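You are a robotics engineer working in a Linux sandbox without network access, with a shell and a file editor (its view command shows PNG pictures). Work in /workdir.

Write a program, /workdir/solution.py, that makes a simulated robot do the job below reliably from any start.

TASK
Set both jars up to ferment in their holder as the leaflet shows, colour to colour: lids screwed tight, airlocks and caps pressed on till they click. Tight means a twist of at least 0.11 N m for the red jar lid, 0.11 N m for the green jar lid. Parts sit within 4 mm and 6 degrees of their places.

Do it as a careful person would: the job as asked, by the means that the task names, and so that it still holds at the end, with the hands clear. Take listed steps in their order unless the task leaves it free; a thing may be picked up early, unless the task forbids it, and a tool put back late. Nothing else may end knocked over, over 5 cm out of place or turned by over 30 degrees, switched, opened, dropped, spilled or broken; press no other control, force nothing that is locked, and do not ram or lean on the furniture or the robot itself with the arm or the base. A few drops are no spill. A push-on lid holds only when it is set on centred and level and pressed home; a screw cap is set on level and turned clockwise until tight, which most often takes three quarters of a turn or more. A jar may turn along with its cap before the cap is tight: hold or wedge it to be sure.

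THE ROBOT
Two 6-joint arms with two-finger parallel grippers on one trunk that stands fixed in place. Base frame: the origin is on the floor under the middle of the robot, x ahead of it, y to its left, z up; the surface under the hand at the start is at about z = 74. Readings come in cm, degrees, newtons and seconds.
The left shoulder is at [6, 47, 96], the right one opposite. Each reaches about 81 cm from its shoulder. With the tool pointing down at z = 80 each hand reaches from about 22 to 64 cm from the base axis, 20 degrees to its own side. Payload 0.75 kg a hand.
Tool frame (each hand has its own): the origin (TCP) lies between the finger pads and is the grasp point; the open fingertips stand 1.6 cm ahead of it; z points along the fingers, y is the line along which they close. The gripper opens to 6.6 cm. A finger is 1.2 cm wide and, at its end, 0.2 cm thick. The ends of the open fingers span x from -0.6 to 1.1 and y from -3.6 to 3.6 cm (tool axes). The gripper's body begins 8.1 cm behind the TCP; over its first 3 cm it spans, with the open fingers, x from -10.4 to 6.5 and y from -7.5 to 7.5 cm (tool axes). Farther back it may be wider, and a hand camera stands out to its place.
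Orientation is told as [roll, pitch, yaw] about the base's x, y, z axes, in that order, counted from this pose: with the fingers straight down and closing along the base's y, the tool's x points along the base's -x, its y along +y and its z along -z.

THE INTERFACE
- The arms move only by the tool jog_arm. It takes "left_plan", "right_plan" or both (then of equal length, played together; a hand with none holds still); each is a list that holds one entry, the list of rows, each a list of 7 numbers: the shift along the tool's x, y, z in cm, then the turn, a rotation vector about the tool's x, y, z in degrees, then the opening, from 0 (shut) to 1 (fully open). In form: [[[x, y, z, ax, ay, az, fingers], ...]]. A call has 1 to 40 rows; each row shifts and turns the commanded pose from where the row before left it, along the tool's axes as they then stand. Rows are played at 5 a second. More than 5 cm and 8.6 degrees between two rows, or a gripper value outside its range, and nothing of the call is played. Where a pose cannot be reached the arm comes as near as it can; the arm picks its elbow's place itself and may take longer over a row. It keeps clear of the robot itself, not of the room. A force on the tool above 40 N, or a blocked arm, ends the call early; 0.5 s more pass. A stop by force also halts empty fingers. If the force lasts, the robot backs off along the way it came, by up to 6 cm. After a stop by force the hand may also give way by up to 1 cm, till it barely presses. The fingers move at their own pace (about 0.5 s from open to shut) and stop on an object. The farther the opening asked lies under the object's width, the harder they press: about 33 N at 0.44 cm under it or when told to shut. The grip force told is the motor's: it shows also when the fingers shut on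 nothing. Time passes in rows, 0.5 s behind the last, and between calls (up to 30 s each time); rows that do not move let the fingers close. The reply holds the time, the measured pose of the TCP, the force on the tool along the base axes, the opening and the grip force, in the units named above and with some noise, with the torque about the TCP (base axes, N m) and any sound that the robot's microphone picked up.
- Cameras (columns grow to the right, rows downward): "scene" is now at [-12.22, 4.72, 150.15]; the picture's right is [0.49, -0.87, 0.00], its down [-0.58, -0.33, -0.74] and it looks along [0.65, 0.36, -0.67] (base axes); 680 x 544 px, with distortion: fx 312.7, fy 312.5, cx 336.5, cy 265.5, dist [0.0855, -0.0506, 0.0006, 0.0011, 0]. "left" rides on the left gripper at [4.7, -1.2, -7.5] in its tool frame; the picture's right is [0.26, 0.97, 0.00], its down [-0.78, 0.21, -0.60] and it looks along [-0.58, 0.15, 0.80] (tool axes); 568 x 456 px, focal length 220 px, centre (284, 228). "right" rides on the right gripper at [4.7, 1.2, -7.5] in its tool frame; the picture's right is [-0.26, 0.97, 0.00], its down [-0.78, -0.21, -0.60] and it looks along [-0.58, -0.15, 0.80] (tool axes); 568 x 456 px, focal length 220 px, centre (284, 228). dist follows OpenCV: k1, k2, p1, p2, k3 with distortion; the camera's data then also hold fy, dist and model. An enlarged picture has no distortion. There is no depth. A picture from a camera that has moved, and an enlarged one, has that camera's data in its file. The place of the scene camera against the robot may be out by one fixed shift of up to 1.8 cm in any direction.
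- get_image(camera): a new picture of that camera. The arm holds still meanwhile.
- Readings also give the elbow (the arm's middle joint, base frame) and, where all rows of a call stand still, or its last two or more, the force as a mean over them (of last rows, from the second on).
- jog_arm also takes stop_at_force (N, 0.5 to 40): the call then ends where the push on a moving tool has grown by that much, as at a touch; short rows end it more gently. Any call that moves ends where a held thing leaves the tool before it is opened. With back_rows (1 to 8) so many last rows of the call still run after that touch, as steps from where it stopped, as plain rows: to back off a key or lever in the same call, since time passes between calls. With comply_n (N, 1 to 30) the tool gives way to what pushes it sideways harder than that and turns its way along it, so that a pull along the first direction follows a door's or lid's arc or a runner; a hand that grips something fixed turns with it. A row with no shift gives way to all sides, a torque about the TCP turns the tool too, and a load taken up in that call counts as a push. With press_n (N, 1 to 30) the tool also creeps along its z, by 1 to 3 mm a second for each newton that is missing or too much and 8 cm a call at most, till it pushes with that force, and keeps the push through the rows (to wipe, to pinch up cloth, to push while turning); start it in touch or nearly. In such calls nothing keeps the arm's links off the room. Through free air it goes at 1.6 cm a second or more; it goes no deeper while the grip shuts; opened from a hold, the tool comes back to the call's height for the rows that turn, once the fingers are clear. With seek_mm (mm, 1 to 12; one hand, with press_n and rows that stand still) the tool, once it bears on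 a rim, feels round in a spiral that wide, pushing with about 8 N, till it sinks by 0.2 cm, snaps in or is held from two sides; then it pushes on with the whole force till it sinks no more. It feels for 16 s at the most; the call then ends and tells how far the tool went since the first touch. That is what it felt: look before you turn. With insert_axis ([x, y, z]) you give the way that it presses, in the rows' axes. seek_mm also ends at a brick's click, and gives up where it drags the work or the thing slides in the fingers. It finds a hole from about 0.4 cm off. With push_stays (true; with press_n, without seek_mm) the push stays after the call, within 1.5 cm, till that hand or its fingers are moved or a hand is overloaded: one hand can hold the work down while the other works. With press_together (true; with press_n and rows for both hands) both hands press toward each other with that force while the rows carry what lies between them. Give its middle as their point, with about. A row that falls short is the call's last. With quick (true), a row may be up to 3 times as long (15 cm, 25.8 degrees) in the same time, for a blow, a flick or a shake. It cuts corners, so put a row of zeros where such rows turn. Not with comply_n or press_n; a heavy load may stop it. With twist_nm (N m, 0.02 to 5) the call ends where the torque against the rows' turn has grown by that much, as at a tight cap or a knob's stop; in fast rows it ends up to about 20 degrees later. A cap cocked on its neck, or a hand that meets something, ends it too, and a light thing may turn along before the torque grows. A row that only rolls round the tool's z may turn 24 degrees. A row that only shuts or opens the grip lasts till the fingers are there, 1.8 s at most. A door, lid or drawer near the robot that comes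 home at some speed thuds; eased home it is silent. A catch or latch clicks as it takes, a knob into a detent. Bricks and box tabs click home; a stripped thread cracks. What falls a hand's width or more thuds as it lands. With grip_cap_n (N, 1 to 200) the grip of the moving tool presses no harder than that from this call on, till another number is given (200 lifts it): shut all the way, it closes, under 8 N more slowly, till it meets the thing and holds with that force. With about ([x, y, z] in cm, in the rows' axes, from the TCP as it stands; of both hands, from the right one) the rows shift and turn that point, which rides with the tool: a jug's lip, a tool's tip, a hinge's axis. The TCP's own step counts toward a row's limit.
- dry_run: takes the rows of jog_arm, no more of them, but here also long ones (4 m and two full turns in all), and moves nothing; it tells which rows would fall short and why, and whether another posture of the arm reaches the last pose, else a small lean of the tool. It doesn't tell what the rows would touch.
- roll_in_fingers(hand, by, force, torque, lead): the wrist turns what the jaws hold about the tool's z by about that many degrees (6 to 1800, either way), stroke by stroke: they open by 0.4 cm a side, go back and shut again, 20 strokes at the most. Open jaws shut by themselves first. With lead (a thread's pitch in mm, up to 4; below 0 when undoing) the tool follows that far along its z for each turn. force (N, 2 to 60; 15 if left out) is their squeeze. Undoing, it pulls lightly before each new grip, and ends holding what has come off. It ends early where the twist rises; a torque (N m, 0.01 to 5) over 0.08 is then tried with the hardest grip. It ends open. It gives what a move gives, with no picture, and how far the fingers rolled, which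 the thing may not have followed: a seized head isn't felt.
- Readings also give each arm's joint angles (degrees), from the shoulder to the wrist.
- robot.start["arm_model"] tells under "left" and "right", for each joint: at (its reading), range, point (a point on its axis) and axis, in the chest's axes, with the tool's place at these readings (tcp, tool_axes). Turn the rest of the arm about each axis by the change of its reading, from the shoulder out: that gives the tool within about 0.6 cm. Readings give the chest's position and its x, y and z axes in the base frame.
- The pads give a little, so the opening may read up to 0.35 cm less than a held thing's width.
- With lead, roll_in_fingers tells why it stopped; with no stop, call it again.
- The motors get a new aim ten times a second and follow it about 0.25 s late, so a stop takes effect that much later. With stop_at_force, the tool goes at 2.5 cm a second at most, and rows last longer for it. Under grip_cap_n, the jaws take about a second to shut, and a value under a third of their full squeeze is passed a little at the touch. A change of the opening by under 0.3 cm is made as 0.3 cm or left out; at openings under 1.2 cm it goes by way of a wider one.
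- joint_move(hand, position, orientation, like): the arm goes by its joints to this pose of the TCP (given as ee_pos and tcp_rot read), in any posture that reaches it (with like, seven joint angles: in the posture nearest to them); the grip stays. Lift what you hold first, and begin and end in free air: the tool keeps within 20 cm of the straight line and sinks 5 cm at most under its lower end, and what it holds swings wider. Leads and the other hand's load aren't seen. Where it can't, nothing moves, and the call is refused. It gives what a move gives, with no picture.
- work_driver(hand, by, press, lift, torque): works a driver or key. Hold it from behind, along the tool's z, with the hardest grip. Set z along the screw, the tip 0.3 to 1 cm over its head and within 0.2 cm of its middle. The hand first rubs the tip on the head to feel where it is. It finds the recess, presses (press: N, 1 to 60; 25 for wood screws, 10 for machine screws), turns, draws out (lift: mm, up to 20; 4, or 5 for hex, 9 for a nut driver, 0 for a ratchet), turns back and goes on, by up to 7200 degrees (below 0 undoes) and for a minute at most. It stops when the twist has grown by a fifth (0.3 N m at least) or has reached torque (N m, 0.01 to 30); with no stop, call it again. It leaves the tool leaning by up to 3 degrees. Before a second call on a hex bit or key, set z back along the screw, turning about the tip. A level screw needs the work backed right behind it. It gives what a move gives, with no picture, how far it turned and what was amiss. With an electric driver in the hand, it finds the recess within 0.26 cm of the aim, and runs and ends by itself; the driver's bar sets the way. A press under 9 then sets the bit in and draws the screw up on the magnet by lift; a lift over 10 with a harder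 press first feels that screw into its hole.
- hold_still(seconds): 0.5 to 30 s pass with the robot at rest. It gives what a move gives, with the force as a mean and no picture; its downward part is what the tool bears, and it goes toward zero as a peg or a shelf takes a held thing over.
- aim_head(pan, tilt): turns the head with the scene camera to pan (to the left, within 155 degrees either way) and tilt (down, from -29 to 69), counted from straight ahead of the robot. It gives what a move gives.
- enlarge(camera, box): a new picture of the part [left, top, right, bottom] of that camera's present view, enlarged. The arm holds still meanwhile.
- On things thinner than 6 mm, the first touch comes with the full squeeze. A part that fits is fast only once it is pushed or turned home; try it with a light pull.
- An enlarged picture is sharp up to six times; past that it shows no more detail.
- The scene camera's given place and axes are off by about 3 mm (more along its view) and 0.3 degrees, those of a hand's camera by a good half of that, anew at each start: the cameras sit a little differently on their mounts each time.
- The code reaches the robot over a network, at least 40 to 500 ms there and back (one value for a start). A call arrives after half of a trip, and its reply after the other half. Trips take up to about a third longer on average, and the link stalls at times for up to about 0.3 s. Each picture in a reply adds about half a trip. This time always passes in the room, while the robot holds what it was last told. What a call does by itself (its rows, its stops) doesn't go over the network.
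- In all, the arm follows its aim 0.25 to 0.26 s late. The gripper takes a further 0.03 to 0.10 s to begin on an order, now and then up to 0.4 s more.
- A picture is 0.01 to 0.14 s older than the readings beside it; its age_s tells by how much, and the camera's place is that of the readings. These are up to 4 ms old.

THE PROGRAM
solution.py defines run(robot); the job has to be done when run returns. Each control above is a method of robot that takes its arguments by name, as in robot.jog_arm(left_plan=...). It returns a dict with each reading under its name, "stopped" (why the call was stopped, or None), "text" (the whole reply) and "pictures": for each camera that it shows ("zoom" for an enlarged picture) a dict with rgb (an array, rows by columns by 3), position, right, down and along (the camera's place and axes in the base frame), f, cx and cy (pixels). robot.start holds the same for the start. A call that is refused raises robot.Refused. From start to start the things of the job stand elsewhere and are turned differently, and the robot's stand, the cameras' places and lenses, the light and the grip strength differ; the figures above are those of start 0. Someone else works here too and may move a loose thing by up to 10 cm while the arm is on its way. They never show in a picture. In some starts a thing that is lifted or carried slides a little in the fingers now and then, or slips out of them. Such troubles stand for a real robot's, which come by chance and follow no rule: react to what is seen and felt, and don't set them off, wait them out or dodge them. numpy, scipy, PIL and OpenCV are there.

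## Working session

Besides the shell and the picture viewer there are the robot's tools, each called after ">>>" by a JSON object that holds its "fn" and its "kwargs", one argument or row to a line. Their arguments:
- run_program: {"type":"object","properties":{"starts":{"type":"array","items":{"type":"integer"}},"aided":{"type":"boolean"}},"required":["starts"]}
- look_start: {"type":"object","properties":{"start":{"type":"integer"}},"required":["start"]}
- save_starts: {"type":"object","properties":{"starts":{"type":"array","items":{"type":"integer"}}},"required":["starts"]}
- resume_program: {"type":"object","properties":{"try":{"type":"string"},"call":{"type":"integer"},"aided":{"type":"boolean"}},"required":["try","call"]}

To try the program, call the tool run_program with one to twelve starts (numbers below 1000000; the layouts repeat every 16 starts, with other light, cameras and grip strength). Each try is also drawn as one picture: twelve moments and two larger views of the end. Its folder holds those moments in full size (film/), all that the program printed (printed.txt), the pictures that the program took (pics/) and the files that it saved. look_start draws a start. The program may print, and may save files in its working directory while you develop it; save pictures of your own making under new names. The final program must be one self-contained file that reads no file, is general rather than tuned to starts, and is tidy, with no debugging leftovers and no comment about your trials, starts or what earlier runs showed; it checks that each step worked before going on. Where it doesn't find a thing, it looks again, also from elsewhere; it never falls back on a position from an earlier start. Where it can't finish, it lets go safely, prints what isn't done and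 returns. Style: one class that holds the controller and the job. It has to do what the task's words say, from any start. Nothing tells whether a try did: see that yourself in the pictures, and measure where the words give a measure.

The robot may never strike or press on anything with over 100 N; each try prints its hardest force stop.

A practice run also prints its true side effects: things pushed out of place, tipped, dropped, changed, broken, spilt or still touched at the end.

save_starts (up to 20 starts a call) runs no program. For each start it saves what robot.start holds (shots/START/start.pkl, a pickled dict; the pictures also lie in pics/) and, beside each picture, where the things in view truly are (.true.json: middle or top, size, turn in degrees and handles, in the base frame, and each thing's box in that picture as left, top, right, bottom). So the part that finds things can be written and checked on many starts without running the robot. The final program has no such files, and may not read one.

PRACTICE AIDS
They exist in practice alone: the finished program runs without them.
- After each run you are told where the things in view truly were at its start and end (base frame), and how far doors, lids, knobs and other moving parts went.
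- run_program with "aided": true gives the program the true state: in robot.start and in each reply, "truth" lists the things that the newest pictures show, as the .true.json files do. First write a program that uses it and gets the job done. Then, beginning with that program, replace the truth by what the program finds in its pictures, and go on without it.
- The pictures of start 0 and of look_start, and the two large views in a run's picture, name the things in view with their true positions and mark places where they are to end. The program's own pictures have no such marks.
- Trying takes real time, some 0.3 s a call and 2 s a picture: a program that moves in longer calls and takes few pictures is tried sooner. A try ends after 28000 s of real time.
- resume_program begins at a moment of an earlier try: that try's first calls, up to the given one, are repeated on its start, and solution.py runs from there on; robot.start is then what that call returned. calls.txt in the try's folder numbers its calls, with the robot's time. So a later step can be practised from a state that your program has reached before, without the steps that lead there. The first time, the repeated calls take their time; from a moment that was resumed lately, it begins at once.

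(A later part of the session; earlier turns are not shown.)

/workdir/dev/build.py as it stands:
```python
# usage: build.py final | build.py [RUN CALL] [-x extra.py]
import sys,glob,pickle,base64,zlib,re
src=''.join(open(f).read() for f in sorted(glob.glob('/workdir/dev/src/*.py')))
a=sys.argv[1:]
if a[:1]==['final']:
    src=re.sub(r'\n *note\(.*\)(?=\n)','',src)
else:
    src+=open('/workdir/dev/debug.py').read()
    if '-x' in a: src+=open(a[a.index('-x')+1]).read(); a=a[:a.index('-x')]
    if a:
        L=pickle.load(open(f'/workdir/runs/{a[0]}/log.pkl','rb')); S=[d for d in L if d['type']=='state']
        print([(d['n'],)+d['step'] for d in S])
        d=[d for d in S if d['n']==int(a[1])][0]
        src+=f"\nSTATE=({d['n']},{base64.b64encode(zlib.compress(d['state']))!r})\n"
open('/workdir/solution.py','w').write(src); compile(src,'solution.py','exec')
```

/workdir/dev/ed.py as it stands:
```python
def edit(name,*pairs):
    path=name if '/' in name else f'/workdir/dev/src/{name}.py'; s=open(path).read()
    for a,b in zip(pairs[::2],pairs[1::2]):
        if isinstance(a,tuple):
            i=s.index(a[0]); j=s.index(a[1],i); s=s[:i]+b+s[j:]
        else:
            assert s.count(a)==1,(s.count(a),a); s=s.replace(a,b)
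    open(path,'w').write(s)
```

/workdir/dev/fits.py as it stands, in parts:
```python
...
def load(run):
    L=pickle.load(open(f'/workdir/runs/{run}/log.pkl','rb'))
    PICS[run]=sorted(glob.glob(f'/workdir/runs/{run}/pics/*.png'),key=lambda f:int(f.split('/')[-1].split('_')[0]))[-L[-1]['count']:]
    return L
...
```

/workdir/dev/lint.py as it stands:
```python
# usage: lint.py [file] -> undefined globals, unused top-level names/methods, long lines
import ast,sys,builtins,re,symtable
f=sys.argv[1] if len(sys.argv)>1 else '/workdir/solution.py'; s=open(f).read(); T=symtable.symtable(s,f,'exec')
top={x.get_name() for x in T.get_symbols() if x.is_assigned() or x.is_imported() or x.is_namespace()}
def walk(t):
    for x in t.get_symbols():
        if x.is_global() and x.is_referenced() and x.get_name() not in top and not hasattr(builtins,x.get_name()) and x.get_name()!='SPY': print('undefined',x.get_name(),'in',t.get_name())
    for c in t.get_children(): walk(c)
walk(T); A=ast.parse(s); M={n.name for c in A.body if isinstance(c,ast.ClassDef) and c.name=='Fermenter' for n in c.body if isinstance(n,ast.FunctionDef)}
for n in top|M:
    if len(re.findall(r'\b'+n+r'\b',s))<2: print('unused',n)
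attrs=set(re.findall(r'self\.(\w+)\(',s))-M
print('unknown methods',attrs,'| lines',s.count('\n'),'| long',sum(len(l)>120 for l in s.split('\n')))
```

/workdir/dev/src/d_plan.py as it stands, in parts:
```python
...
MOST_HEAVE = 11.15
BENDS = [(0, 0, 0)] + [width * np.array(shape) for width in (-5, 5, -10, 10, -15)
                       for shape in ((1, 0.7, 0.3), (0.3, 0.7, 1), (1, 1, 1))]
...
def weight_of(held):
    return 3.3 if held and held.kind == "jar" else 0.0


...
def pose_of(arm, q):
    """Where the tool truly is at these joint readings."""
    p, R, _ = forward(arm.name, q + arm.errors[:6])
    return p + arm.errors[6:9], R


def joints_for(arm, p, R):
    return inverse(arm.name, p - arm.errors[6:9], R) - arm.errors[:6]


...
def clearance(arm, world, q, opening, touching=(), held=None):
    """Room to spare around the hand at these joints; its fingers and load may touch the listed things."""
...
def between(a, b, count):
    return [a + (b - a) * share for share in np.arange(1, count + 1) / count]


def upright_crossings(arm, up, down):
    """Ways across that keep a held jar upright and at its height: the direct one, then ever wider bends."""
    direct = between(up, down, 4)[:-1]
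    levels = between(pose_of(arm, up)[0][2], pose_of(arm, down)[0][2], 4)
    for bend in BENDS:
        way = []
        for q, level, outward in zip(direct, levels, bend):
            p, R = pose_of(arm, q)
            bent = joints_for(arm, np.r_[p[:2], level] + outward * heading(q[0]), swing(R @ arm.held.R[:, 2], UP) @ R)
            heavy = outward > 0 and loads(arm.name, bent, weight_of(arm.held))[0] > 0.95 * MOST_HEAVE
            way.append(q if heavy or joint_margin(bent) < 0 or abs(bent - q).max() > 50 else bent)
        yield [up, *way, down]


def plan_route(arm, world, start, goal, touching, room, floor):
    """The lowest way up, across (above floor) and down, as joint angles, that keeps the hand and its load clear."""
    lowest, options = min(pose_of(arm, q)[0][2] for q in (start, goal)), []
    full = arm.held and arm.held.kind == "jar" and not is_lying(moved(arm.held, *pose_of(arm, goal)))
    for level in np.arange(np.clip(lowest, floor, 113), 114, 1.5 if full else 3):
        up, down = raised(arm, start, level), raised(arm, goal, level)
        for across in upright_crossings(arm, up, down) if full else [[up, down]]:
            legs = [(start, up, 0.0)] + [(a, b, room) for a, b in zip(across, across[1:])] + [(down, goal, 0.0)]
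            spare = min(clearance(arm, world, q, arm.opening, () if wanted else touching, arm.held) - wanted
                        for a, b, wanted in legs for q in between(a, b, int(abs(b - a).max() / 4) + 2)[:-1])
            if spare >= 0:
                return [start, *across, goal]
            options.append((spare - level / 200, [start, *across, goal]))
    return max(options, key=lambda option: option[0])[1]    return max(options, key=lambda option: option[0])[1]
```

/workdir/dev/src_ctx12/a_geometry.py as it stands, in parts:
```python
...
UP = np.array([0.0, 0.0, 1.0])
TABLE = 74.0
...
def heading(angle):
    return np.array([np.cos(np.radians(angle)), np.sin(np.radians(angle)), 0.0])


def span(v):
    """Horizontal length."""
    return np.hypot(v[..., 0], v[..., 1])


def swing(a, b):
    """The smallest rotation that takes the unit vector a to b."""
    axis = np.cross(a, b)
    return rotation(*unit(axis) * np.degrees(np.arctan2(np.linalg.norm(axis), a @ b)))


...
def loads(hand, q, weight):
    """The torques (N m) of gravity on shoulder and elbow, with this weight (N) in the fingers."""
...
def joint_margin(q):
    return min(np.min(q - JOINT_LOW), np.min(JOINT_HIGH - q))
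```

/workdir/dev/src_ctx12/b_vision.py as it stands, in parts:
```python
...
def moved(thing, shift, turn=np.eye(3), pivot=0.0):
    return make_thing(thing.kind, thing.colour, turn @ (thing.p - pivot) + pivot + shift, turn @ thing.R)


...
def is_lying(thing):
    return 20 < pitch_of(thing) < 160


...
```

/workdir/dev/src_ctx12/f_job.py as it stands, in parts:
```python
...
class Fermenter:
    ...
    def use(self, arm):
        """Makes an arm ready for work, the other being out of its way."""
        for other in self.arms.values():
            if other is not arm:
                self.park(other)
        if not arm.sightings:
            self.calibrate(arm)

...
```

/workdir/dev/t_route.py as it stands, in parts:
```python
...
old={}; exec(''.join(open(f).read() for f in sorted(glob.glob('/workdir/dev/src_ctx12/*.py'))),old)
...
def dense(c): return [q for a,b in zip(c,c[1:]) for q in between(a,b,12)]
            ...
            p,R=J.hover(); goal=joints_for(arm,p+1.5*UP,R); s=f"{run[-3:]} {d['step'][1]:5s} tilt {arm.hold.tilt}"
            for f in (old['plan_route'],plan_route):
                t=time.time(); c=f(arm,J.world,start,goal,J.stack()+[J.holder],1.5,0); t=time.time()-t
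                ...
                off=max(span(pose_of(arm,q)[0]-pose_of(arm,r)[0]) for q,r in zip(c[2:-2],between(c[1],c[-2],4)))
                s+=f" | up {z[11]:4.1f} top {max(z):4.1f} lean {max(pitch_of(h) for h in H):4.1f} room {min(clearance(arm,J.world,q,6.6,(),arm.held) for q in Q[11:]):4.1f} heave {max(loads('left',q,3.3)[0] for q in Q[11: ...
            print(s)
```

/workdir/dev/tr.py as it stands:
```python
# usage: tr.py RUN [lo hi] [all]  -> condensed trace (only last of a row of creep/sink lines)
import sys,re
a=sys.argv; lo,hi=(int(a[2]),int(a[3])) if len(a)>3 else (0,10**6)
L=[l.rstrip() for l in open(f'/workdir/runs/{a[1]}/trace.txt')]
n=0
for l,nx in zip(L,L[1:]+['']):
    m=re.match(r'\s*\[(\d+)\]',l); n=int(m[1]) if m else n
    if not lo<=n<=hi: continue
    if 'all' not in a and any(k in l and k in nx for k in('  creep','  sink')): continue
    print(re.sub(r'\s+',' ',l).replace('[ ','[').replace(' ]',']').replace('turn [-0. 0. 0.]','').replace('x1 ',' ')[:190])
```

```bash
cd /workdir/dev; python3 - <<'E'
from ed import edit
x='    return max(options, key=lambda option: option[0])[1]'
edit('d_plan',x+x,x)
E
python3 t_route.py 049 045
```

```text
109 green tilt 30 | up 15.3 top 15.5 lean  0.0 room  3.5 heave 10.8 off  0 t 0.1 | up  4.8 top  6.8 lean  0.0 room  2.2 heave 10.8 off 15 t 0.7
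109 red   tilt 25 | up  3.3 top  6.8 lean  0.0 room  1.6 heave  9.7 off  0 t 0.0 | up  3.3 top  6.8 lean  0.0 room  1.6 heave  9.7 off  0 t 0.0
112 green tilt 25 | up 15.3 top 15.3 lean  0.3 room  3.5 heave  8.1 off  0 t 0.1 | up  3.3 top  6.8 lean  0.0 room  1.8 heave  9.3 off  5 t 0.1
112 red   tilt 25 | up 15.3 top 15.5 lean  0.7 room  3.2 heave  7.2 off  0 t 0.1 | up  3.3 top  6.7 lean  0.3 room  1.2 heave  7.7 off 15 t 0.3
113 green tilt 40 | up  9.3 top  9.3 lean  2.7 room  2.5 heave 11.4 off  1 t 0.1 | up  3.3 top  6.8 lean  2.3 room  1.7 heave 11.4 off  0 t 0.0
113 red   tilt 25 | up  6.3 top  6.8 lean  0.0 room  3.3 heave 10.3 off  0 t 0.0 | up  3.3 top  6.8 lean  0.0 room  2.1 heave 10.3 off  5 t 0.0
114 green tilt 25 | up  6.3 top  6.9 lean  0.5 room  3.2 heave 10.5 off  0 t 0.1 | up  3.3 top  6.8 lean  0.8 room  1.6 heave 10.5 off 10 t 0.4
114 red   tilt 25 | up 15.3 top 15.3 lean  0.2 room  2.8 heave  9.7 off  0 t 0.1 | up  3.3 top  6.8 lean  0.0 room  1.6 heave  9.7 off  5 t 0.0
115 red   tilt 25 | up  3.3 top  6.8 lean  0.0 room  2.2 heave 10.5 off  0 t 0.0 | up  3.3 top  6.8 lean  0.0 room  2.3 heave 10.5 off  0 t 0.0
115 green tilt 25 | up 12.3 top 12.8 lean  0.1 room  1.7 heave 11.0 off  0 t 0.1 | up  3.3 top  6.8 lean  0.1 room  2.7 heave 11.1 off  5 t 0.0
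116 green tilt 35 | up  3.3 top  6.8 lean  0.3 room  1.6 heave 11.0 off  0 t 0.0 | up  3.3 top  6.8 lean  0.3 room  2.0 heave 11.0 off  0 t 0.0
116 red   tilt 25 | up  6.3 top  6.7 lean  0.0 room  3.3 heave  9.5 off  0 t 0.0 | up  3.3 top  6.7 lean  0.0 room  1.5 heave  9.5 off  5 t 0.0
117 green tilt 25 | up 15.3 top 15.3 lean  0.6 room  3.2 heave  7.5 off  0 t 0.1 | up  3.3 top  6.8 lean  0.2 room  1.6 heave  7.9 off  5 t 0.1
117 red   tilt 25 | up 15.3 top 15.6 lean  0.5 room  3.0 heave  8.3 off  0 t 0.1 | up  4.8 top  6.8 lean  0.2 room  1.6 heave  8.6 off  5 t 0.5
118 red   tilt 25 | up  6.3 top  6.8 lean  0.3 room  3.4 heave 10.3 off  0 t 0.1 | up  3.3 top  6.8 lean  0.3 room  1.5 heave 10.3 off  5 t 0.1
118 green tilt 25 | up  3.3 top  6.8 lean  0.0 room  2.3 heave  8.5 off  0 t 0.0 | up  3.3 top  6.8 lean  0.0 room  2.4 heave  8.5 off  0 t 0.0
119 red   tilt 25 | up  3.3 top  6.8 lean  0.1 room  1.6 heave  9.9 off  0 t 0.0 | up  3.3 top  6.8 lean  0.1 room  1.7 heave  9.9 off  0 t 0.0
119 green tilt 25 | up  6.3 top  6.7 lean  0.0 room  1.4 heave  8.6 off  0 t 0.0 | up  3.3 top  6.7 lean  0.0 room  1.4 heave  8.7 off  5 t 0.0
120 red   tilt 25 | up  6.3 top  6.8 lean  0.0 room  3.2 heave 10.7 off  0 t 0.0 | up  3.3 top  6.8 lean  0.0 room  1.4 heave 10.7 off 10 t 0.2
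120 green tilt 25 | up  6.3 top  6.8 lean  0.0 room  3.2 heave  9.0 off  0 t 0.0 | up  3.3 top  6.8 lean  0.0 room  1.5 heave  9.0 off  0 t 0.0
121 green tilt 40 | up  3.3 top  6.8 lean  0.4 room  1.7 heave 11.1 off  0 t 0.0 | up  3.3 top  6.8 lean  0.3 room  2.3 heave 11.1 off  0 t 0.0
121 red   tilt 25 | up  6.3 top  6.7 lean  0.1 room  3.3 heave  9.7 off  0 t 0.0 | up  3.3 top  6.7 lean  0.2 room  1.9 heave  9.7 off  5 t 0.0
122 green tilt 25 | up 15.3 top 15.4 lean  0.0 room  2.3 heave  9.7 off  0 t 0.1 | up  3.3 top  6.9 lean  0.0 room  1.5 heave  9.7 off 15 t 0.3
122 red   tilt 25 | up  6.3 top  6.8 lean  0.5 room  3.1 heave  8.3 off  0 t 0.1 | up  3.3 top  6.8 lean  0.5 room  1.9 heave  8.3 off  0 t 0.0
t70 red   tilt 25 | up  6.3 top  6.8 lean  0.3 room  3.4 heave 10.3 off  0 t 0.1 | up  3.3 top  6.8 lean  0.3 room  1.5 heave 10.3 off  5 t 0.1
t70 green tilt 25 | up  3.3 top  6.7 lean  0.0 room  2.4 heave  8.5 off  0 t 0.0 | up  3.3 top  6.7 lean  0.0 room  2.5 heave  8.5 off  0 t 0.0
t71 red   tilt 25 | up  3.3 top  6.8 lean  0.1 room  1.6 heave  9.9 off  0 t 0.0 | up  3.3 top  6.8 lean  0.1 room  1.7 heave  9.9 off  0 t 0.0
t71 green tilt 25 | up  6.3 top  6.8 lean  0.0 room  1.4 heave  8.6 off  0 t 0.0 | up  3.3 top  6.8 lean  0.0 room  1.4 heave  8.7 off  5 t 0.0
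t72 red   tilt 25 | up  6.3 top  6.8 lean  0.0 room  3.2 heave 10.7 off  0 t 0.0 | up  3.3 top  6.8 lean  0.0 room  1.4 heave 10.7 off 10 t 0.2
t72 green tilt 25 | up  6.3 top  6.8 lean  0.1 room  3.1 heave  9.0 off  0 t 0.0 | up  3.3 top  6.8 lean  0.1 room  1.5 heave  9.0 off  0 t 0.0
t73 green tilt 40 | up  3.3 top  6.8 lean  0.4 room  1.7 heave 11.1 off  0 t 0.0 | up  3.3 top  6.8 lean  0.3 room  2.3 heave 11.1 off  0 t 0.0
t73 red   tilt 25 | up  6.3 top  6.7 lean  0.1 room  3.3 heave  9.7 off  0 t 0.0 | up  3.3 top  6.7 lean  0.2 room  1.9 heave  9.7 off  5 t 0.0
t74 green tilt 25 | up 15.3 top 15.4 lean  0.0 room  2.3 heave  9.7 off  0 t 0.1 | up  3.3 top  6.9 lean  0.0 room  1.5 heave  9.7 off 15 t 0.3
t74 red   tilt 25 | up  6.3 top  6.8 lean  0.5 room  3.1 heave  8.3 off  0 t 0.1 | up  3.3 top  6.8 lean  0.5 room  2.0 heave  8.3 off  0 t 0.0
t75 green tilt 25 | up  6.3 top  6.8 lean  0.3 room  3.2 heave  9.7 off  0 t 0.1 | up  3.3 top  6.8 lean  0.4 room  1.7 heave  9.7 off  5 t 0.1
t75 red   tilt 25 | up  6.3 top  6.8 lean  0.0 room  3.2 heave  8.6 off  0 t 0.0 | up  3.3 top  6.8 lean  0.0 room  1.6 heave  8.6 off  5 t 0.0
t76 green tilt 25 | up  6.3 top  6.8 lean  0.9 room  2.0 heave 10.0 off  0 t 0.1 | up  4.8 top  6.8 lean  0.9 room  2.4 heave 10.1 off  0 t 0.7
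t76 red   tilt 25 | up  6.3 top  6.8 lean  0.1 room  3.0 heave  8.1 off  0 t 0.0 | up  3.3 top  6.8 lean  0.1 room  1.6 heave  8.1 off  0 t 0.0
t77 green tilt 30 | up 15.3 top 15.5 lean  0.0 room  3.5 heave 10.8 off  0 t 0.1 | up  4.8 top  6.8 lean  0.0 room  2.2 heave 10.8 off 15 t 0.7
t77 red   tilt 25 | up  3.3 top  6.8 lean  0.0 room  1.6 heave  9.7 off  0 t 0.0 | up  3.3 top  6.8 lean  0.0 room  1.6 heave  9.7 off  0 t 0.0
t78 green tilt 25 | up 18.3 top 18.3 lean  0.0 room  2.6 heave 10.0 off  0 t 0.1 | up  4.8 top  6.8 lean  0.0 room  1.0 heave 10.0 off 10 t 0.5
t78 red   tilt 25 | up  6.3 top  6.8 lean  0.1 room  3.1 heave  8.3 off  0 t 0.0 | up  3.3 top  6.8 lean  0.1 room  1.6 heave  8.3 off  5 t 0.1
t79 red   tilt 30 | up  3.3 top  6.8 lean  0.2 room  2.1 heave 10.8 off  0 t 0.0 | up  3.3 top  6.8 lean  0.2 room  2.2 heave 10.8 off  0 t 0.0
t79 green tilt 35 | up 18.3 top 19.0 lean  0.7 room  3.1 heave 11.3 off  0 t 0.1 | up 15.3 top 15.6 lean  0.4 room  1.9 heave 11.5 off  5 t 3.6
t80 green tilt 25 | up 15.3 top 15.3 lean  0.3 room  3.3 heave  8.1 off  0 t 0.1 | up  4.8 top  7.1 lean  0.2 room  2.2 heave  8.4 off 15 t 0.8
t80 red   tilt 25 | up  6.3 top  6.8 lean  0.6 room  1.6 heave  7.5 off  0 t 0.1 | up  3.3 top  6.8 lean  0.7 room  1.5 heave  7.7 off  5 t 0.1
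t81 green tilt 40 | up  9.3 top  9.3 lean  2.7 room  2.4 heave 11.3 off  1 t 0.1 | up  3.3 top  6.8 lean  2.3 room  1.7 heave 11.3 off  0 t 0.0
t81 red   tilt 25 | up  6.3 top  6.8 lean  0.0 room  2.7 heave 10.3 off  0 t 0.0 | up  3.3 top  6.8 lean  0.0 room  2.2 heave 10.3 off  5 t 0.0
```

```bash
cd /workdir/dev; python3 - <<'E'
from ed import edit
edit('d_plan',('def upright_crossings(','def plan_route('),
'''def upright_crossings(arm, world, up, down):
    """Ways across, direct or bent, that keep a held jar upright and at its height; those clear of other jars first."""
    levels, ways = between(pose_of(arm, up)[0][2], pose_of(arm, down)[0][2], 4), []
    for bend in BENDS:
        way = []
        for q, level, outward in zip(between(up, down, 4), levels, bend):
            p, R = pose_of(arm, q)
            bent = joints_for(arm, np.r_[p[:2], level] + outward * heading(q[0]), swing(R @ arm.held.R[:, 2], UP) @ R)
            heavy = outward > 0 and loads(arm.name, bent, weight_of(arm.held))[0] > 0.95 * MOST_HEAVE
            way.append(q if heavy or joint_margin(bent) < 0 or abs(bent - q).max() > 50 else bent)
        ways.append([up, *way, down])

    def berth(way):
        track = np.array([pose_of(arm, q)[0] for a, b in zip(way, way[1:]) for q in between(a, b, 4)])
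        return min([9.5] + [span(track - thing.p).min() for thing in world.things if thing.kind == "jar"])

    return sorted(ways, key=berth, reverse=True)


''',
'''    lowest, options = min(pose_of(arm, q)[0][2] for q in (start, goal)), []
    full = arm.held and arm.held.kind == "jar" and not is_lying(moved(arm.held, *pose_of(arm, goal)))
    for level in np.arange(np.clip(lowest, floor, 113), 114, 1.5 if full else 3):''',
'''    lowest, options = min(pose_of(arm, q)[0][2] for q in (start, goal)), []
    full = arm.held and arm.held.kind == "jar" and not is_lying(moved(arm.held, *pose_of(arm, goal)))
    for level in np.arange(np.clip(lowest, max(floor, JAR_CARRY if full else 0), 113), 114, 1.5 if full else 3):''',
'upright_crossings(arm, up, down) if','upright_crossings(arm, world, up, down) if',
'BENDS = [','JAR_CARRY = TABLE + 12.6\nBENDS = [')
edit('/workdir/dev/t_route.py',"off {off:2.0f} t {t:.1f}\"","off {off:2.0f} jar {min(span(h.p-t.p) for h in H for t in J.world.things if t.kind=='jar'):4.1f} t {t:.1f}\"",
"for f in (old['plan_route'],plan_route):","for f in (plan_route,):")
E
python3 t_route.py 049 045_start7[6-9] 045_start80
```

```text
109 green tilt 30 | up  5.0 top  7.1 lean  0.0 room  2.3 heave 10.8 off 15 jar 10.5 t 0.1
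109 red   tilt 25 | up  5.0 top  6.8 lean  0.0 room  2.5 heave  9.7 off  0 jar 11.0 t 0.0
112 green tilt 25 | up  5.0 top  7.1 lean  0.3 room  2.3 heave  8.4 off 15 jar 10.1 t 0.1
112 red   tilt 25 | up  5.0 top  6.7 lean  0.1 room  2.4 heave  7.6 off  5 jar 10.7 t 0.0
113 green tilt 40 | up  5.0 top  6.8 lean  2.2 room  2.4 heave 11.4 off  0 jar 16.1 t 0.1Traceback (most recent call last):
  File "/workdir/dev/t_route.py", line 24, in <module>
    s+=f" | up {z[11]:4.1f} top {max(z):4.1f} lean {max(pitch_of(h) for h in H):4.1f} room {min(clearance(arm,J.world,q,6.6,(),arm.held) for q in Q[11:]):4.1f} heave {max(loads('left',q,3.3)[0] for q in Q[11:]):4.1f} off {off:2.0f} jar {min(span(h.p-t.p) for h in H for t in J.world.things if t.kind=='jar'):4.1f} t {t:.1f}"
                                                                                                                                                                                                                                             ~~~^^^^^^^^^^^^^^^^^^^^^^^^^^^^^^^^^^^^^^^^^^^^^^^^^^^^^^^^^^^^^^^^^^^
ValueError: min() iterable argument is empty
```

```bash
cd /workdir/dev; sed -i "s/if t.kind=='jar'):4.1f}/if t.kind in('jar','cap')):4.1f}/" t_route.py; python3 t_route.py 049 045_start7[6-9] 045_start80 | awk '{print $1,$2,$4,"up",$7,"top",$9,"lean",$11,"room",$13,"heave",$15,"off",$17,"jar",$19,$21}'
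```

```text
109 green 30 up 5.0 top 7.1 lean 0.0 room 2.3 heave 10.8 off 15 jar 10.5 0.1
109 red 25 up 5.0 top 6.8 lean 0.0 room 2.5 heave 9.7 off 0 jar 11.0 0.0
112 green 25 up 5.0 top 7.1 lean 0.3 room 2.3 heave 8.4 off 15 jar 10.1 0.1
112 red 25 up 5.0 top 6.7 lean 0.1 room 2.4 heave 7.6 off 5 jar 9.8 0.1
113 green 40 up 5.0 top 6.8 lean 2.2 room 2.4 heave 11.4 off 0 jar 16.1 0.1
113 red 25 up 5.0 top 6.8 lean 0.0 room 2.2 heave 10.3 off 0 jar 13.2 0.1
114 green 25 up 5.0 top 6.8 lean 0.5 room 1.9 heave 10.5 off 0 jar 12.2 0.1
114 red 25 up 5.0 top 6.8 lean 0.0 room 2.9 heave 9.7 off 5 jar 9.7 0.1
115 red 25 up 5.0 top 6.8 lean 0.0 room 2.9 heave 10.5 off 0 jar 17.0 0.1
115 green 25 up 5.0 top 6.8 lean 0.1 room 3.1 heave 11.1 off 5 jar 10.7 0.1
116 green 35 up 5.0 top 6.8 lean 0.2 room 2.8 heave 11.0 off 0 jar 13.1 0.1
116 red 25 up 5.0 top 6.7 lean 0.0 room 2.3 heave 9.5 off 0 jar 10.7 0.0
117 green 25 up 5.0 top 6.8 lean 0.2 room 2.6 heave 7.9 off 5 jar 10.0 0.1
117 red 25 up 5.0 top 6.8 lean 0.3 room 2.3 heave 8.6 off 10 jar 11.0 0.1
118 red 25 up 5.0 top 6.8 lean 0.3 room 2.3 heave 10.3 off 0 jar 18.1 0.1
118 green 25 up 5.0 top 6.8 lean 0.0 room 3.0 heave 8.5 off 0 jar 11.0 0.1
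119 red 25 up 5.0 top 6.8 lean 0.1 room 2.6 heave 9.9 off 0 jar 15.6 0.1
119 green 25 up 5.0 top 6.7 lean 0.1 room 2.6 heave 8.6 off 5 jar 10.5 0.1
120 red 25 up 5.0 top 6.8 lean 0.0 room 2.0 heave 10.7 off 0 jar 14.2 0.0
120 green 25 up 5.0 top 6.8 lean 0.0 room 2.5 heave 9.0 off 0 jar 10.0 0.0
121 green 40 up 5.0 top 6.8 lean 0.3 room 2.9 heave 11.1 off 0 jar 21.2 0.1
121 red 25 up 5.0 top 6.7 lean 0.1 room 2.3 heave 9.7 off 0 jar 11.0 0.1
122 green 25 up 5.0 top 6.8 lean 0.0 room 2.3 heave 9.7 off 10 jar 12.9 0.2
122 red 25 up 5.0 top 6.8 lean 0.5 room 2.8 heave 8.3 off 0 jar 11.0 0.1
t76 green 25 up 5.0 top 6.8 lean 0.9 room 2.4 heave 10.1 off 0 jar 10.1 0.1
t76 red 25 up 5.0 top 6.8 lean 0.1 room 2.5 heave 8.1 off 0 jar 9.5 0.1
t77 green 30 up 5.0 top 7.0 lean 0.0 room 2.3 heave 10.8 off 15 jar 10.5 0.1
t77 red 25 up 5.0 top 6.8 lean 0.0 room 2.5 heave 9.7 off 0 jar 11.0 0.0
t78 green 25 up 5.0 top 6.8 lean 0.0 room 1.0 heave 10.0 off 10 jar 7.1 0.3
t78 red 25 up 5.0 top 6.8 lean 0.1 room 2.2 heave 8.3 off 0 jar 11.0 0.1
t79 red 30 up 5.0 top 6.8 lean 0.2 room 2.9 heave 10.8 off 0 jar 22.3 0.1
t79 green 35 up 15.5 top 15.8 lean 0.4 room 2.0 heave 11.5 off 5 jar 9.8 3.7
t80 green 25 up 5.0 top 7.1 lean 0.2 room 2.3 heave 8.4 off 15 jar 10.0 0.1
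t80 red 25 up 5.0 top 6.8 lean 0.6 room 2.4 heave 7.6 off 5 jar 10.2 0.1
```

```bash
cd /workdir/dev; cat > t_route2.py <<'E'
from fits import *
import matplotlib; matplotlib.use('Agg'); import matplotlib.pyplot as plt
E
python3 -c "import matplotlib" 2>&1; cat >> t_route.py <<'E'
            if os.environ.get('V'):
                print('  jars',[t.p[:2].round(1) for t in J.world.things if t.kind=='jar'],'leaflets',[(l.foot.round(0),l.half) for l in J.world.leaflets])
                for q in dense(c)[11::4]: print('   ',moved(arm.held,*pose_of(arm,q)).p,q.round(0),'%.1f'%clearance(arm,J.world,q,6.6,(),arm.held))
E
V=1 python3 t_route.py 045_start78 045_start79 | cut -c1-150 | awk '/green/{p=1} /red /{p=0} p'
```

```text
Traceback (most recent call last):
  File "<string>", line 1, in <module>
    import matplotlib
ModuleNotFoundError: No module named 'matplotlib'
t78 green tilt 25 | up  5.0 top  6.8 lean  0.0 room  1.0 heave 10.0 off 10 jar  7.1 t 0.3
  jars [array([46.9, 33.9])] leaflets [(array([63., 10., 74.]), np.float64(21.17650283671568)), (array([64., 65., 74.]), np.float64(6.806697472341217)
    [65.33 39.29 78.95] [-6. 36. 78.  1. 40. -3.] 3.3
    [61.9  36.38 79.26] [-10.  30.  87.   1.  36.  -3.] 2.0
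    [58.02 33.92 79.42] [-13.  25.  97.   1.  32.  -3.] 2.7
    [53.79 31.96 79.41] [-16.  19. 106.   1.  28.  -3.] 1.0
    [53.89 28.89 79.57] [-20.  21. 103.   1.  30.  -3.] 2.4
    [53.76 25.77 79.73] [-23.  22. 100.   1.  31.  -3.] 4.3
    [53.41 22.62 79.88] [-26.  24.  98.   0.  32.  -3.] 3.1
    [53.2  19.24 80.05] [-30.  26.  94.   0.  34.  -3.] 2.8
    [52.7  15.84 80.2 ] [-33.  28.  90.   0.  36.  -2.] 3.0
    [51.91 12.44 80.34] [-37.  30.  86.   0.  38.  -2.] 3.1
    [50.7   9.18 80.5 ] [-40.  32.  82.   0.  40.  -2.] 3.3
    [49.22  5.98 80.66] [-43.  34.  79.   0.  41.  -2.] 3.4
    [47.48  2.86 80.8 ] [-47.  35.  75.  -0.  43.  -2.] 3.5
    [47.48  2.86 80.8 ] [-47.  35.  75.  -0.  43.  -2.] 3.5
    [47.48  2.86 80.8 ] [-47.  35.  75.  -0.  43.  -2.] 3.5
    [47.48  2.86 80.8 ] [-47.  35.  75.  -0.  43.  -2.] 3.5
t79 green tilt 35 | up 15.5 top 15.8 lean  0.4 room  2.0 heave 11.5 off  5 jar  9.8 t 3.7
  jars [array([57.1,  8.2])] leaflets [(array([68., 17., 74.]), np.float64(21.22961060773221)), (array([69., 68., 74.]), np.float64(3.5447646009143767
    [74.67 43.5  89.47] [ -0.  51.  32.  11.  63. -17.] 3.1
    [72.46 40.02 89.74] [ -3.  44.  45.  13.  58. -21.] 2.0
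    [69.45 36.91 89.75] [ -5.  37.  58.  15.  53. -25.] 4.2
    [65.7  34.29 89.47] [ -8.  30.  71.  18.  48. -29.] 7.3
    [64.32 31.44 89.46] [-11.  29.  73.  19.  48. -31.] 8.4
    [62.8  28.7  89.46] [-13.  28.  74.  20.  48. -34.] 9.6
    [61.15 26.06 89.47] [-16.  27.  76.  22.  48. -37.] 10.9
    [59.33 23.6  89.47] [-18.  26.  78.  23.  48. -39.] 10.0
    [57.4  21.28 89.47] [-21.  24.  80.  24.  48. -41.] 7.6
    [55.36 19.08 89.47] [-23.  23.  82.  25.  48. -44.] 5.8
    [52.93 17.23 89.49] [-26.  21.  85.  26.  47. -46.] 4.9
    [50.42 15.55 89.49] [-29.  20.  88.  28.  47. -48.] 5.0
    [47.84 14.05 89.47] [-31.  18.  91.  29.  47. -50.] 5.7
    [47.92 13.77 86.61] [-31.  20.  93.  32.  43. -54.] 4.6
    [47.93 13.77 83.73] [-31.  22.  95.  35.  39. -58.] 4.6
    [47.84 14.05 80.84] [-31.  25.  98.  38.  35. -62.] 3.5
```

```bash
cd /workdir/dev; rm t_route2.py; python3 - <<'E'
from ed import edit
edit('d_plan',('            legs = [(start, up, 0.0)]','            if spare >= 0:'),
'''            spare = min([clearance(arm, world, q, arm.opening, touching, arm.held)
                         for q in stations([start, up]) + stations([down, goal])]
                        + [clearance(arm, world, q, arm.opening, (), arm.held) - room for q in stations(across)])
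''',
'''def upright_crossings(''','''def stations(corners):
    """Joint angles at short steps along a way, without its two ends."""
    return [q for a, b in zip(corners, corners[1:]) for q in between(a, b, int(abs(b - a).max() / 4) + 2)][:-1]


def upright_crossings(''',
'[pose_of(arm, q)[0] for a, b in zip(way, way[1:]) for q in between(a, b, 4)]','[pose_of(arm, q)[0] for q in stations(way)]',
'(-5, 5, -10, 10, -15)','(-4, 4, -8, 8, -12, -16)')
E
python3 t_route.py 049 045_start7[6-9] 045_start80 | awk '{print $1,$2,$4,"up",$7,"top",$9,"lean",$11,"room",$13,"heave",$15,"off",$17,"jar",$19,$21}'; tail -52 src/d_plan.py
```

```text
109 green 30 up 5.0 top 7.1 lean 0.0 room 2.3 heave 10.8 off 16 jar 10.7 0.1
109 red 25 up 5.0 top 6.8 lean 0.0 room 2.5 heave 9.7 off 0 jar 11.0 0.1
112 green 25 up 5.0 top 7.2 lean 0.3 room 2.3 heave 8.4 off 16 jar 10.3 0.1
112 red 25 up 5.0 top 6.7 lean 0.0 room 2.3 heave 7.6 off 4 jar 10.1 0.1
113 green 40 up 5.0 top 6.8 lean 2.2 room 2.4 heave 11.4 off 0 jar 16.1 0.1
113 red 25 up 5.0 top 6.8 lean 0.0 room 2.2 heave 10.3 off 0 jar 13.2 0.1
114 green 25 up 5.0 top 6.8 lean 0.5 room 1.9 heave 10.5 off 0 jar 12.2 0.1
114 red 25 up 5.0 top 6.8 lean 0.1 room 3.0 heave 9.7 off 8 jar 9.7 0.1
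115 red 25 up 5.0 top 6.8 lean 0.0 room 2.9 heave 10.5 off 0 jar 17.0 0.1
115 green 25 up 5.0 top 6.8 lean 0.0 room 2.8 heave 11.1 off 4 jar 10.4 0.1
116 green 35 up 5.0 top 6.8 lean 0.2 room 2.8 heave 11.0 off 0 jar 13.1 0.1
116 red 25 up 5.0 top 6.7 lean 0.0 room 2.3 heave 9.5 off 0 jar 10.7 0.1
117 green 25 up 5.0 top 6.8 lean 0.2 room 2.6 heave 7.9 off 8 jar 9.6 0.1
117 red 25 up 5.0 top 6.8 lean 0.3 room 2.3 heave 8.6 off 8 jar 10.1 0.1
118 red 25 up 5.0 top 6.8 lean 0.3 room 2.3 heave 10.3 off 0 jar 18.1 0.1
118 green 25 up 5.0 top 6.8 lean 0.0 room 3.0 heave 8.5 off 0 jar 11.0 0.1
119 red 25 up 5.0 top 6.8 lean 0.1 room 2.6 heave 9.9 off 0 jar 15.6 0.1
119 green 25 up 5.0 top 6.7 lean 0.0 room 2.5 heave 8.6 off 4 jar 10.2 0.1
120 red 25 up 5.0 top 6.8 lean 0.0 room 2.0 heave 10.7 off 0 jar 14.2 0.1
120 green 25 up 5.0 top 6.8 lean 0.0 room 2.5 heave 9.0 off 0 jar 10.0 0.1
121 green 40 up 5.0 top 6.8 lean 0.3 room 2.9 heave 11.1 off 0 jar 21.2 0.1
121 red 25 up 5.0 top 6.7 lean 0.1 room 2.3 heave 9.7 off 0 jar 11.0 0.1
122 green 25 up 5.0 top 6.8 lean 0.0 room 2.3 heave 9.7 off 8 jar 14.9 0.2
122 red 25 up 5.0 top 6.8 lean 0.5 room 2.8 heave 8.3 off 0 jar 11.0 0.1
t76 green 25 up 5.0 top 6.8 lean 0.9 room 2.4 heave 10.1 off 0 jar 10.1 0.1
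t76 red 25 up 5.0 top 6.8 lean 0.1 room 2.5 heave 8.1 off 0 jar 9.5 0.1
t77 green 30 up 5.0 top 7.1 lean 0.0 room 2.3 heave 10.8 off 16 jar 10.7 0.1
t77 red 25 up 5.0 top 6.8 lean 0.0 room 2.5 heave 9.7 off 0 jar 11.0 0.1
t78 green 25 up 8.0 top 8.1 lean 0.0 room 1.9 heave 10.0 off 8 jar 9.1 1.5
t78 red 25 up 5.0 top 6.8 lean 0.1 room 2.2 heave 8.3 off 0 jar 11.0 0.1
t79 red 30 up 5.0 top 6.8 lean 0.2 room 2.9 heave 10.8 off 0 jar 22.3 0.1
t79 green 35 up 15.5 top 15.7 lean 0.4 room 1.8 heave 11.5 off 4 jar 9.7 4.8
t80 green 25 up 5.0 top 7.2 lean 0.2 room 2.3 heave 8.4 off 16 jar 10.1 0.1
t80 red 25 up 5.0 top 6.8 lean 0.6 room 2.3 heave 7.6 off 4 jar 9.9 0.1
        high = joints_for(arm, np.r_[p[:2], level] + pull * inward, R)
        if high[2] > JOINT_LOW[2]:
            break
    if high[4] < JOINT_LOW[4] or abs(high - q)[[3, 5]].max() > 70:
        high = q - [0, np.degrees((level - p[2]) / span(p - SHOULDER[arm.name])), 0, 0, 0, 0]
    return high


def between(a, b, count):
    return [a + (b - a) * share for share in np.arange(1, count + 1) / count]


def stations(corners):
    """Joint angles at short steps along a way, without its two ends."""
    return [q for a, b in zip(corners, corners[1:]) for q in between(a, b, int(abs(b - a).max() / 4) + 2)][:-1]


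def upright_crossings(arm, world, up, down):
    """Ways across, direct or bent, that keep a held jar upright and at its height; those clear of other jars first."""
    levels, ways = between(pose_of(arm, up)[0][2], pose_of(arm, down)[0][2], 4), []
    for bend in BENDS:
        way = []
        for q, level, outward in zip(between(up, down, 4), levels, bend):
            p, R = pose_of(arm, q)
            bent = joints_for(arm, np.r_[p[:2], level] + outward * heading(q[0]), swing(R @ arm.held.R[:, 2], UP) @ R)
            heavy = outward > 0 and loads(arm.name, bent, weight_of(arm.held))[0] > 0.95 * MOST_HEAVE
            way.append(q if heavy or joint_margin(bent) < 0 or abs(bent - q).max() > 50 else bent)
        ways.append([up, *way, down])

    def berth(way):
        track = np.array([pose_of(arm, q)[0] for q in stations(way)])
        return min([9.5] + [span(track - thing.p).min() for thing in world.things if thing.kind == "jar"])

    return sorted(ways, key=berth, reverse=True)


def plan_route(arm, world, start, goal, touching, room, floor):
    """The lowest way up, across (above floor) and down, as joint angles, that keeps the hand and its load clear."""
    lowest, options = min(pose_of(arm, q)[0][2] for q in (start, goal)), []
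    full = arm.held and arm.held.kind == "jar" and not is_lying(moved(arm.held, *pose_of(arm, goal)))
    for level in np.arange(np.clip(lowest, max(floor, JAR_CARRY if full else 0), 113), 114, 1.5 if full else 3):
        up, down = raised(arm, start, level), raised(arm, goal, level)
        for across in upright_crossings(arm, world, up, down) if full else [[up, down]]:
            spare = min([clearance(arm, world, q, arm.opening, touching, arm.held)
                         for q in stations([start, up]) + stations([down, goal])]
                        + [clearance(arm, world, q, arm.opening, (), arm.held) - room for q in stations(across)])
            if spare >= 0:
                return [start, *across, goal]
            options.append((spare - level / 200, [start, *across, goal]))
    return max(options, key=lambda option: option[0])[1]
```

```bash
cd /workdir/dev; python3 tr.py 049_start119 0 12 | grep weight; python3 tr.py 049_start119 192 235 | head -40; python3 tr.py 049_start112 124 170 | grep -v "fit jar q0.[1-5]" | head -40
```

```text
 [10] weight None q0.94 [46.67 40.76 75.44] 0 0
 [10] weight None q0.91 [57.88 30.01 75.44] 0 0
 [10] loose ['red jar', 'green jar', 'red lid', 'green lid', 'red airlock', 'green airlock', 'weight', 'weight', 'red cap', 'green cap', 'float', 'float']
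 [192] fit weight q0.87 shift [-0. -0.03 0.02] turn [-0.1 -0.1 0.]
[192] t362 cpu31 install weight green
 [192] tilt 25 cost 0.6
[192] t362 cpu32 pick weight
 [196] fit weight q0.93 shift [-0. 0.01 -0.09] turn [0. 0. -0.]
 [198] grasp error [-0.06 -0.01 0.01] force [-3.5, 2.0, 2.0]
 [199] TROUBLE the weight is not between the fingers
[199] t377 cpu33 free_hands
[201] t381 cpu33 survey
 [208] loose ['red lid', 'green lid', 'red airlock', 'green airlock', 'weight', 'red cap', 'green cap', 'float', 'float']
[208] t388 cpu35 install weight green
[208] t388 cpu35 inspect weight
 [217] fit weight q0.86 shift [-0.09 -0.06 -0.07] turn [0. 0. 0.]
 [217] fit weight q0.91 shift [-0.09 -0.05 -0.09] turn [-0. -0. 0.]
 [217] fit weight q0.92 shift [-0.09 -0.04 -0.15] turn [0. 0. 0.]
 [217] fit weight q0.47 shift [0.23 -0.24 0.02] turn [0. 0. -2.3]
 [217] fit weight q0.48 shift [0.16 0.05 -0.01] turn [-0. -0. -0.2]
 [217] fit weight q0.47 shift [0.21 -0.5 0.] turn [-0. -0. -0.7]
 [217] fit weight q0.46 shift [0.1 0.25 0.01] turn [0. -0. 1.3]
 [217] fit weight q0.47 shift [0.12 0.58 0.01] turn [-0. 0. -2.7]
 [217] fit weight q0.50 shift [0.26 -0.21 -0.] turn [-0. 0. -3.9]
 [217] fit weight q0.47 shift [0.07 0.29 -0.] turn [-0. 0. -0.5]
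 [217] fit weight q0.45 shift [-0.17 0.85 -0.02] turn [-0. 0. 2.9]
 [217] fit weight q0.47 shift [-0.16 0.14 0.01] turn [0. -0. 5.5]
 [217] fit weight q0.43 shift [-0.15 0.45 0.] turn [0. -0. -1.4]
 [217] fit weight q0.46 shift [-0.16 0.67 -0.01] turn [-0. 0. -2.8]
 [217] fit weight q0.49 shift [-0.15 0.13 0.01] turn [-0. -0. 0.1]
 [217] fit weight q0.50 shift [-0.47 0.37 -0.] turn [0. 0. 5.1]
 [217] fit weight q0.47 shift [-0.58 0.63 -0.] turn [0. 0. 9.5]
 [217] fit weight q0.46 shift [-0.62 0.04 -0.01] turn [0. 0. -2.]
 [217] fit weight q0.46 shift [-0.76 0.03 -0.01] turn [0. 0. 0.8]
 [217] fit weight q0.46 shift [-0.81 0.4 -0.01] turn [-0. -0. -6.1]
 [217] fit weight q0.50 shift [-0.6 0.04 -0.01] turn [0. 0. 2.2]
 [217] fit weight q0.46 shift [-0.75 0.02 0.] turn [-0. -0. -2.1]
 [217] fit weight q0.46 shift [-0.85 0.01 -0.03] turn [0. -0. 1.5]
 [217] fit weight q0.46 shift [-0.76 -0.45 -0.01] turn [-0. -0. -3.]
 [217] fit weight q0.45 shift [-0.65 -0.41 -0.03] turn [0. -0. -2.]
 [217] fit weight q0.45 shift [-0.85 0.05 -0.01] turn [-0. 0. 0.3]
 [217] fit weight q0.48 shift [-0.75 -0.56 -0.01] turn [0. -0. 7.3]
 [217] fit weight q0.46 shift [-0.64 -0.48 -0.03] turn [0. -0. -2.4]
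 [125] fit jar q0.76 shift [0.33 -0.34 -0.03] turn [0. 0. -0.]
 [125] TROUBLE the red jar slid in the fingers
[125] t254 cpu29 free_hands
[125] t254 cpu29 survey
 [134] loose ['red lid', 'green lid', 'red airlock', 'green airlock', 'weight', 'weight', 'red cap', 'green cap', 'float', 'float', 'red jar']
[134] t260 cpu32 install jar red
[134] t260 cpu32 inspect jar
 [143] fit jar q0.05 shift [0.04 0.05 0.01] turn [0. 0. 0.]
 [143] fit jar q0.09 shift [-0.27 0.98 -0.02] turn [0. 0. 2.2]
 [143] fit jar q0.07 shift [-0.07 -0.55 -0.02] turn [0. 0. 1.9]
 [143] fit jar q0.06 shift [-0.96 0.6 0.01] turn [-0. -0. -4.1]
 [143] fit jar q0.06 shift [-0. -0. -0.02] turn [0. 0. 0.]
 [143] fit jar q0.06 shift [0.05 0.07 0.02] turn [-0. -0. -0.6]
 [143] fit jar q0.09 shift [-0.8 0.62 0.03] turn [-0. -0. -9.8]
 [143] fit jar q0.09 shift [0.03 -0.06 -0.01] turn [0. -0. 0.3]
 [143] fit jar q0.08 shift [-0.05 -0.07 0.02] turn [0. 0. 0.1]
 [143] fit jar q0.08 shift [0.03 0.07 -0.] turn [0. 0. 0.1]
 [143] fit jar q0.07 shift [0.12 -0.03 -0.] turn [-0. -0. -0.]
 [143] fit jar q0.09 shift [-0.03 -0.06 0.] turn [0. 0. -0.6]
 [143] fit jar q0.06 shift [0.05 0.06 0.04] turn [-0. -0. -1.]
 [143] pose q0.26 pitch 0 [54.54 41.67 79.76]
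 [143] TROUBLE the red jar is not where it seemed to be
[143] t283 cpu35 free_hands
[143] t283 cpu35 survey
 [152] jar red q0.63 [56.63 43.36 79.73] 0 0
 [152] loose ['red lid', 'green lid', 'red airlock', 'green airlock', 'weight', 'weight', 'red cap', 'green cap', 'float', 'float', 'red jar']
[152] t292 cpu39 install jar red
[152] t292 cpu39 inspect jar
 [161] fit jar q0.85 shift [-0.01 -0.01 -0.14] 
 [161] fit jar q0.77 shift [0.05 -0.04 -0.07] 
 [161] fit jar q0.83 shift [0.05 0.01 -0.12] 
 [161] pose q0.85 pitch 0 [56.62 43.34 79.59]
 [161] tilt 25 cost 1.0
[161] t317 cpu43 pick jar
 [165] fit jar q0.77 shift [0.04 -0.03 0.08] turn [-0. 0. -0.]
 [167] grasp error [0.02 -0.06 0.] force [-4.7, 0.7, 1.6]
 [168] width 5.78
```

```bash
cd /workdir/dev; python3 - <<'E'
from fits import *
for run,lo,hi in (('049_start119',193,228),('037_start14',191,225),('037_start15',223,255)):
    L=load(run); print(run); seen=set()
    for d in L:
        if d['type']=='fit' and lo<=d['n']<=hi and d['things'][0].kind=='weight' and d['quality']>.8 and d['n'] not in seen:
            seen.add(d['n']); tr=[t['centre'] for t in (d['truth'] or []) if 'weight' in t['name']]
            print('  ',d['n'],'q%.2f'%d['quality'],d['out'][0].p,tr)
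        if d['type']=='call' and lo<=d['n']<=hi and d['name']=='jog_arm' and len(d['args'].get('left_plan',[[]])[0])==1:
            r=d['reply']; print('  ',d['n'],d['args']['left_plan'][0][0][6],r['left_ee_pos'],r['left_opening'],r['left_finger_force'],r['time_s'])
E
python3 fits.py 049_start119 "n in(196,) or (n==217 and d['quality']>.85) or 218<n<226" 3
```

```text
049_start119
   193 0.537878787878788 [54.75, 19.54, 92.84] 3.56 0.1 364.4
   196 q0.93 [46.67 40.78 73.91] []
   199 0.0 [46.81, 41.75, 77.17] 0.0 20.6 377.1
   200 0.537878787878788 [46.84, 41.77, 77.18] 3.59 0.0 378.7
   217 q0.86 [43.36 45.41 73.93] []
   218 0.537878787878788 [43.39, 46.03, 92.63] 3.59 0.0 415.5
   221 q0.93 [43.34 45.5  73.89] []
   224 0.0 [43.52, 46.48, 77.22] 1.4 25.8 426.0
037_start14
   191 0.537878787878788 [44.39, 6.25, 92.92] 3.59 0.0 355.1
   194 q0.96 [36.64 33.23 73.99] [[46.8, 4.1, 84.4], [36.3, 32.2, 75.4]]
   197 0.0 [35.75, 31.86, 77.11] 0.0 25.8 368.3
   198 0.537878787878788 [35.77, 31.84, 77.12] 3.61 0.0 369.3
   209 0.537878787878788 [28.08, 52.1, 110.28] 3.61 0.0 387.7
   212 q0.95 [29.82 37.8  73.99] [[46.8, 4.1, 84.4], [29.5, 36.8, 75.5]]
   215 0.0 [29.3, 36.27, 76.96] 1.36 32.9 401.6
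   221 q0.84 [45.81 16.14 88.27] [[46.8, 4.1, 84.4], [45.5, 15.2, 89.7]]
037_start15
   223 0.537878787878788 [53.88, 9.61, 92.4] 3.6 0.0 422.1
   226 q0.93 [33.74 44.26 73.9 ] [[33.3, 45.1, 75.4], [56.3, 7.8, 84.4]]
   229 0.0 [33.54, 45.09, 77.36] 0.0 25.8 436.9
   230 0.537878787878788 [33.53, 45.07, 77.35] 3.6 0.1 437.9
   241 0.537878787878788 [28.12, 51.88, 110.27] 3.6 0.0 455.1
   244 q0.96 [41.42 38.94 73.96] [[41.0, 39.7, 75.5], [56.3, 7.8, 84.4]]
   247 0.0 [40.91, 39.71, 77.27] 1.36 33.3 467.0
   253 q0.83 [47.39 12.89 88.34] [[46.9, 13.6, 89.7], [56.3, 7.8, 84.4]]
```

View /workdir/pics/a.png

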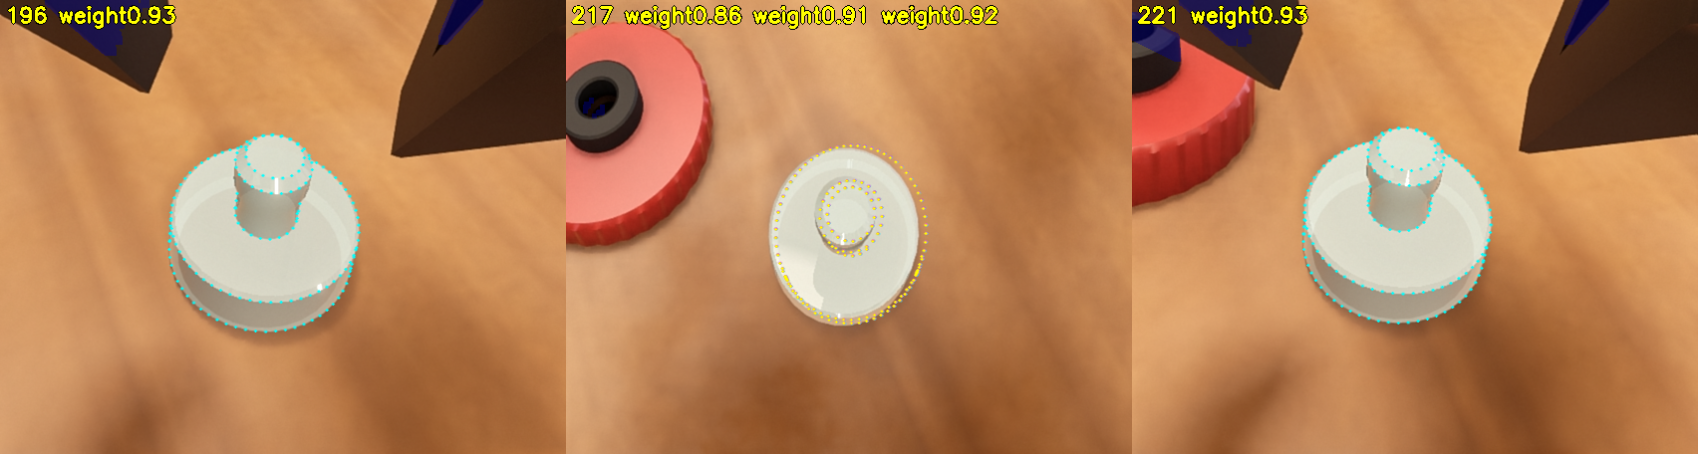

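```bash
cd /workdir; python3 dev/build.py final && python3 dev/lint.py; python3 dev/build.py
```

```text
unused __init__
unknown methods set() | lines 1915 | long 0
```

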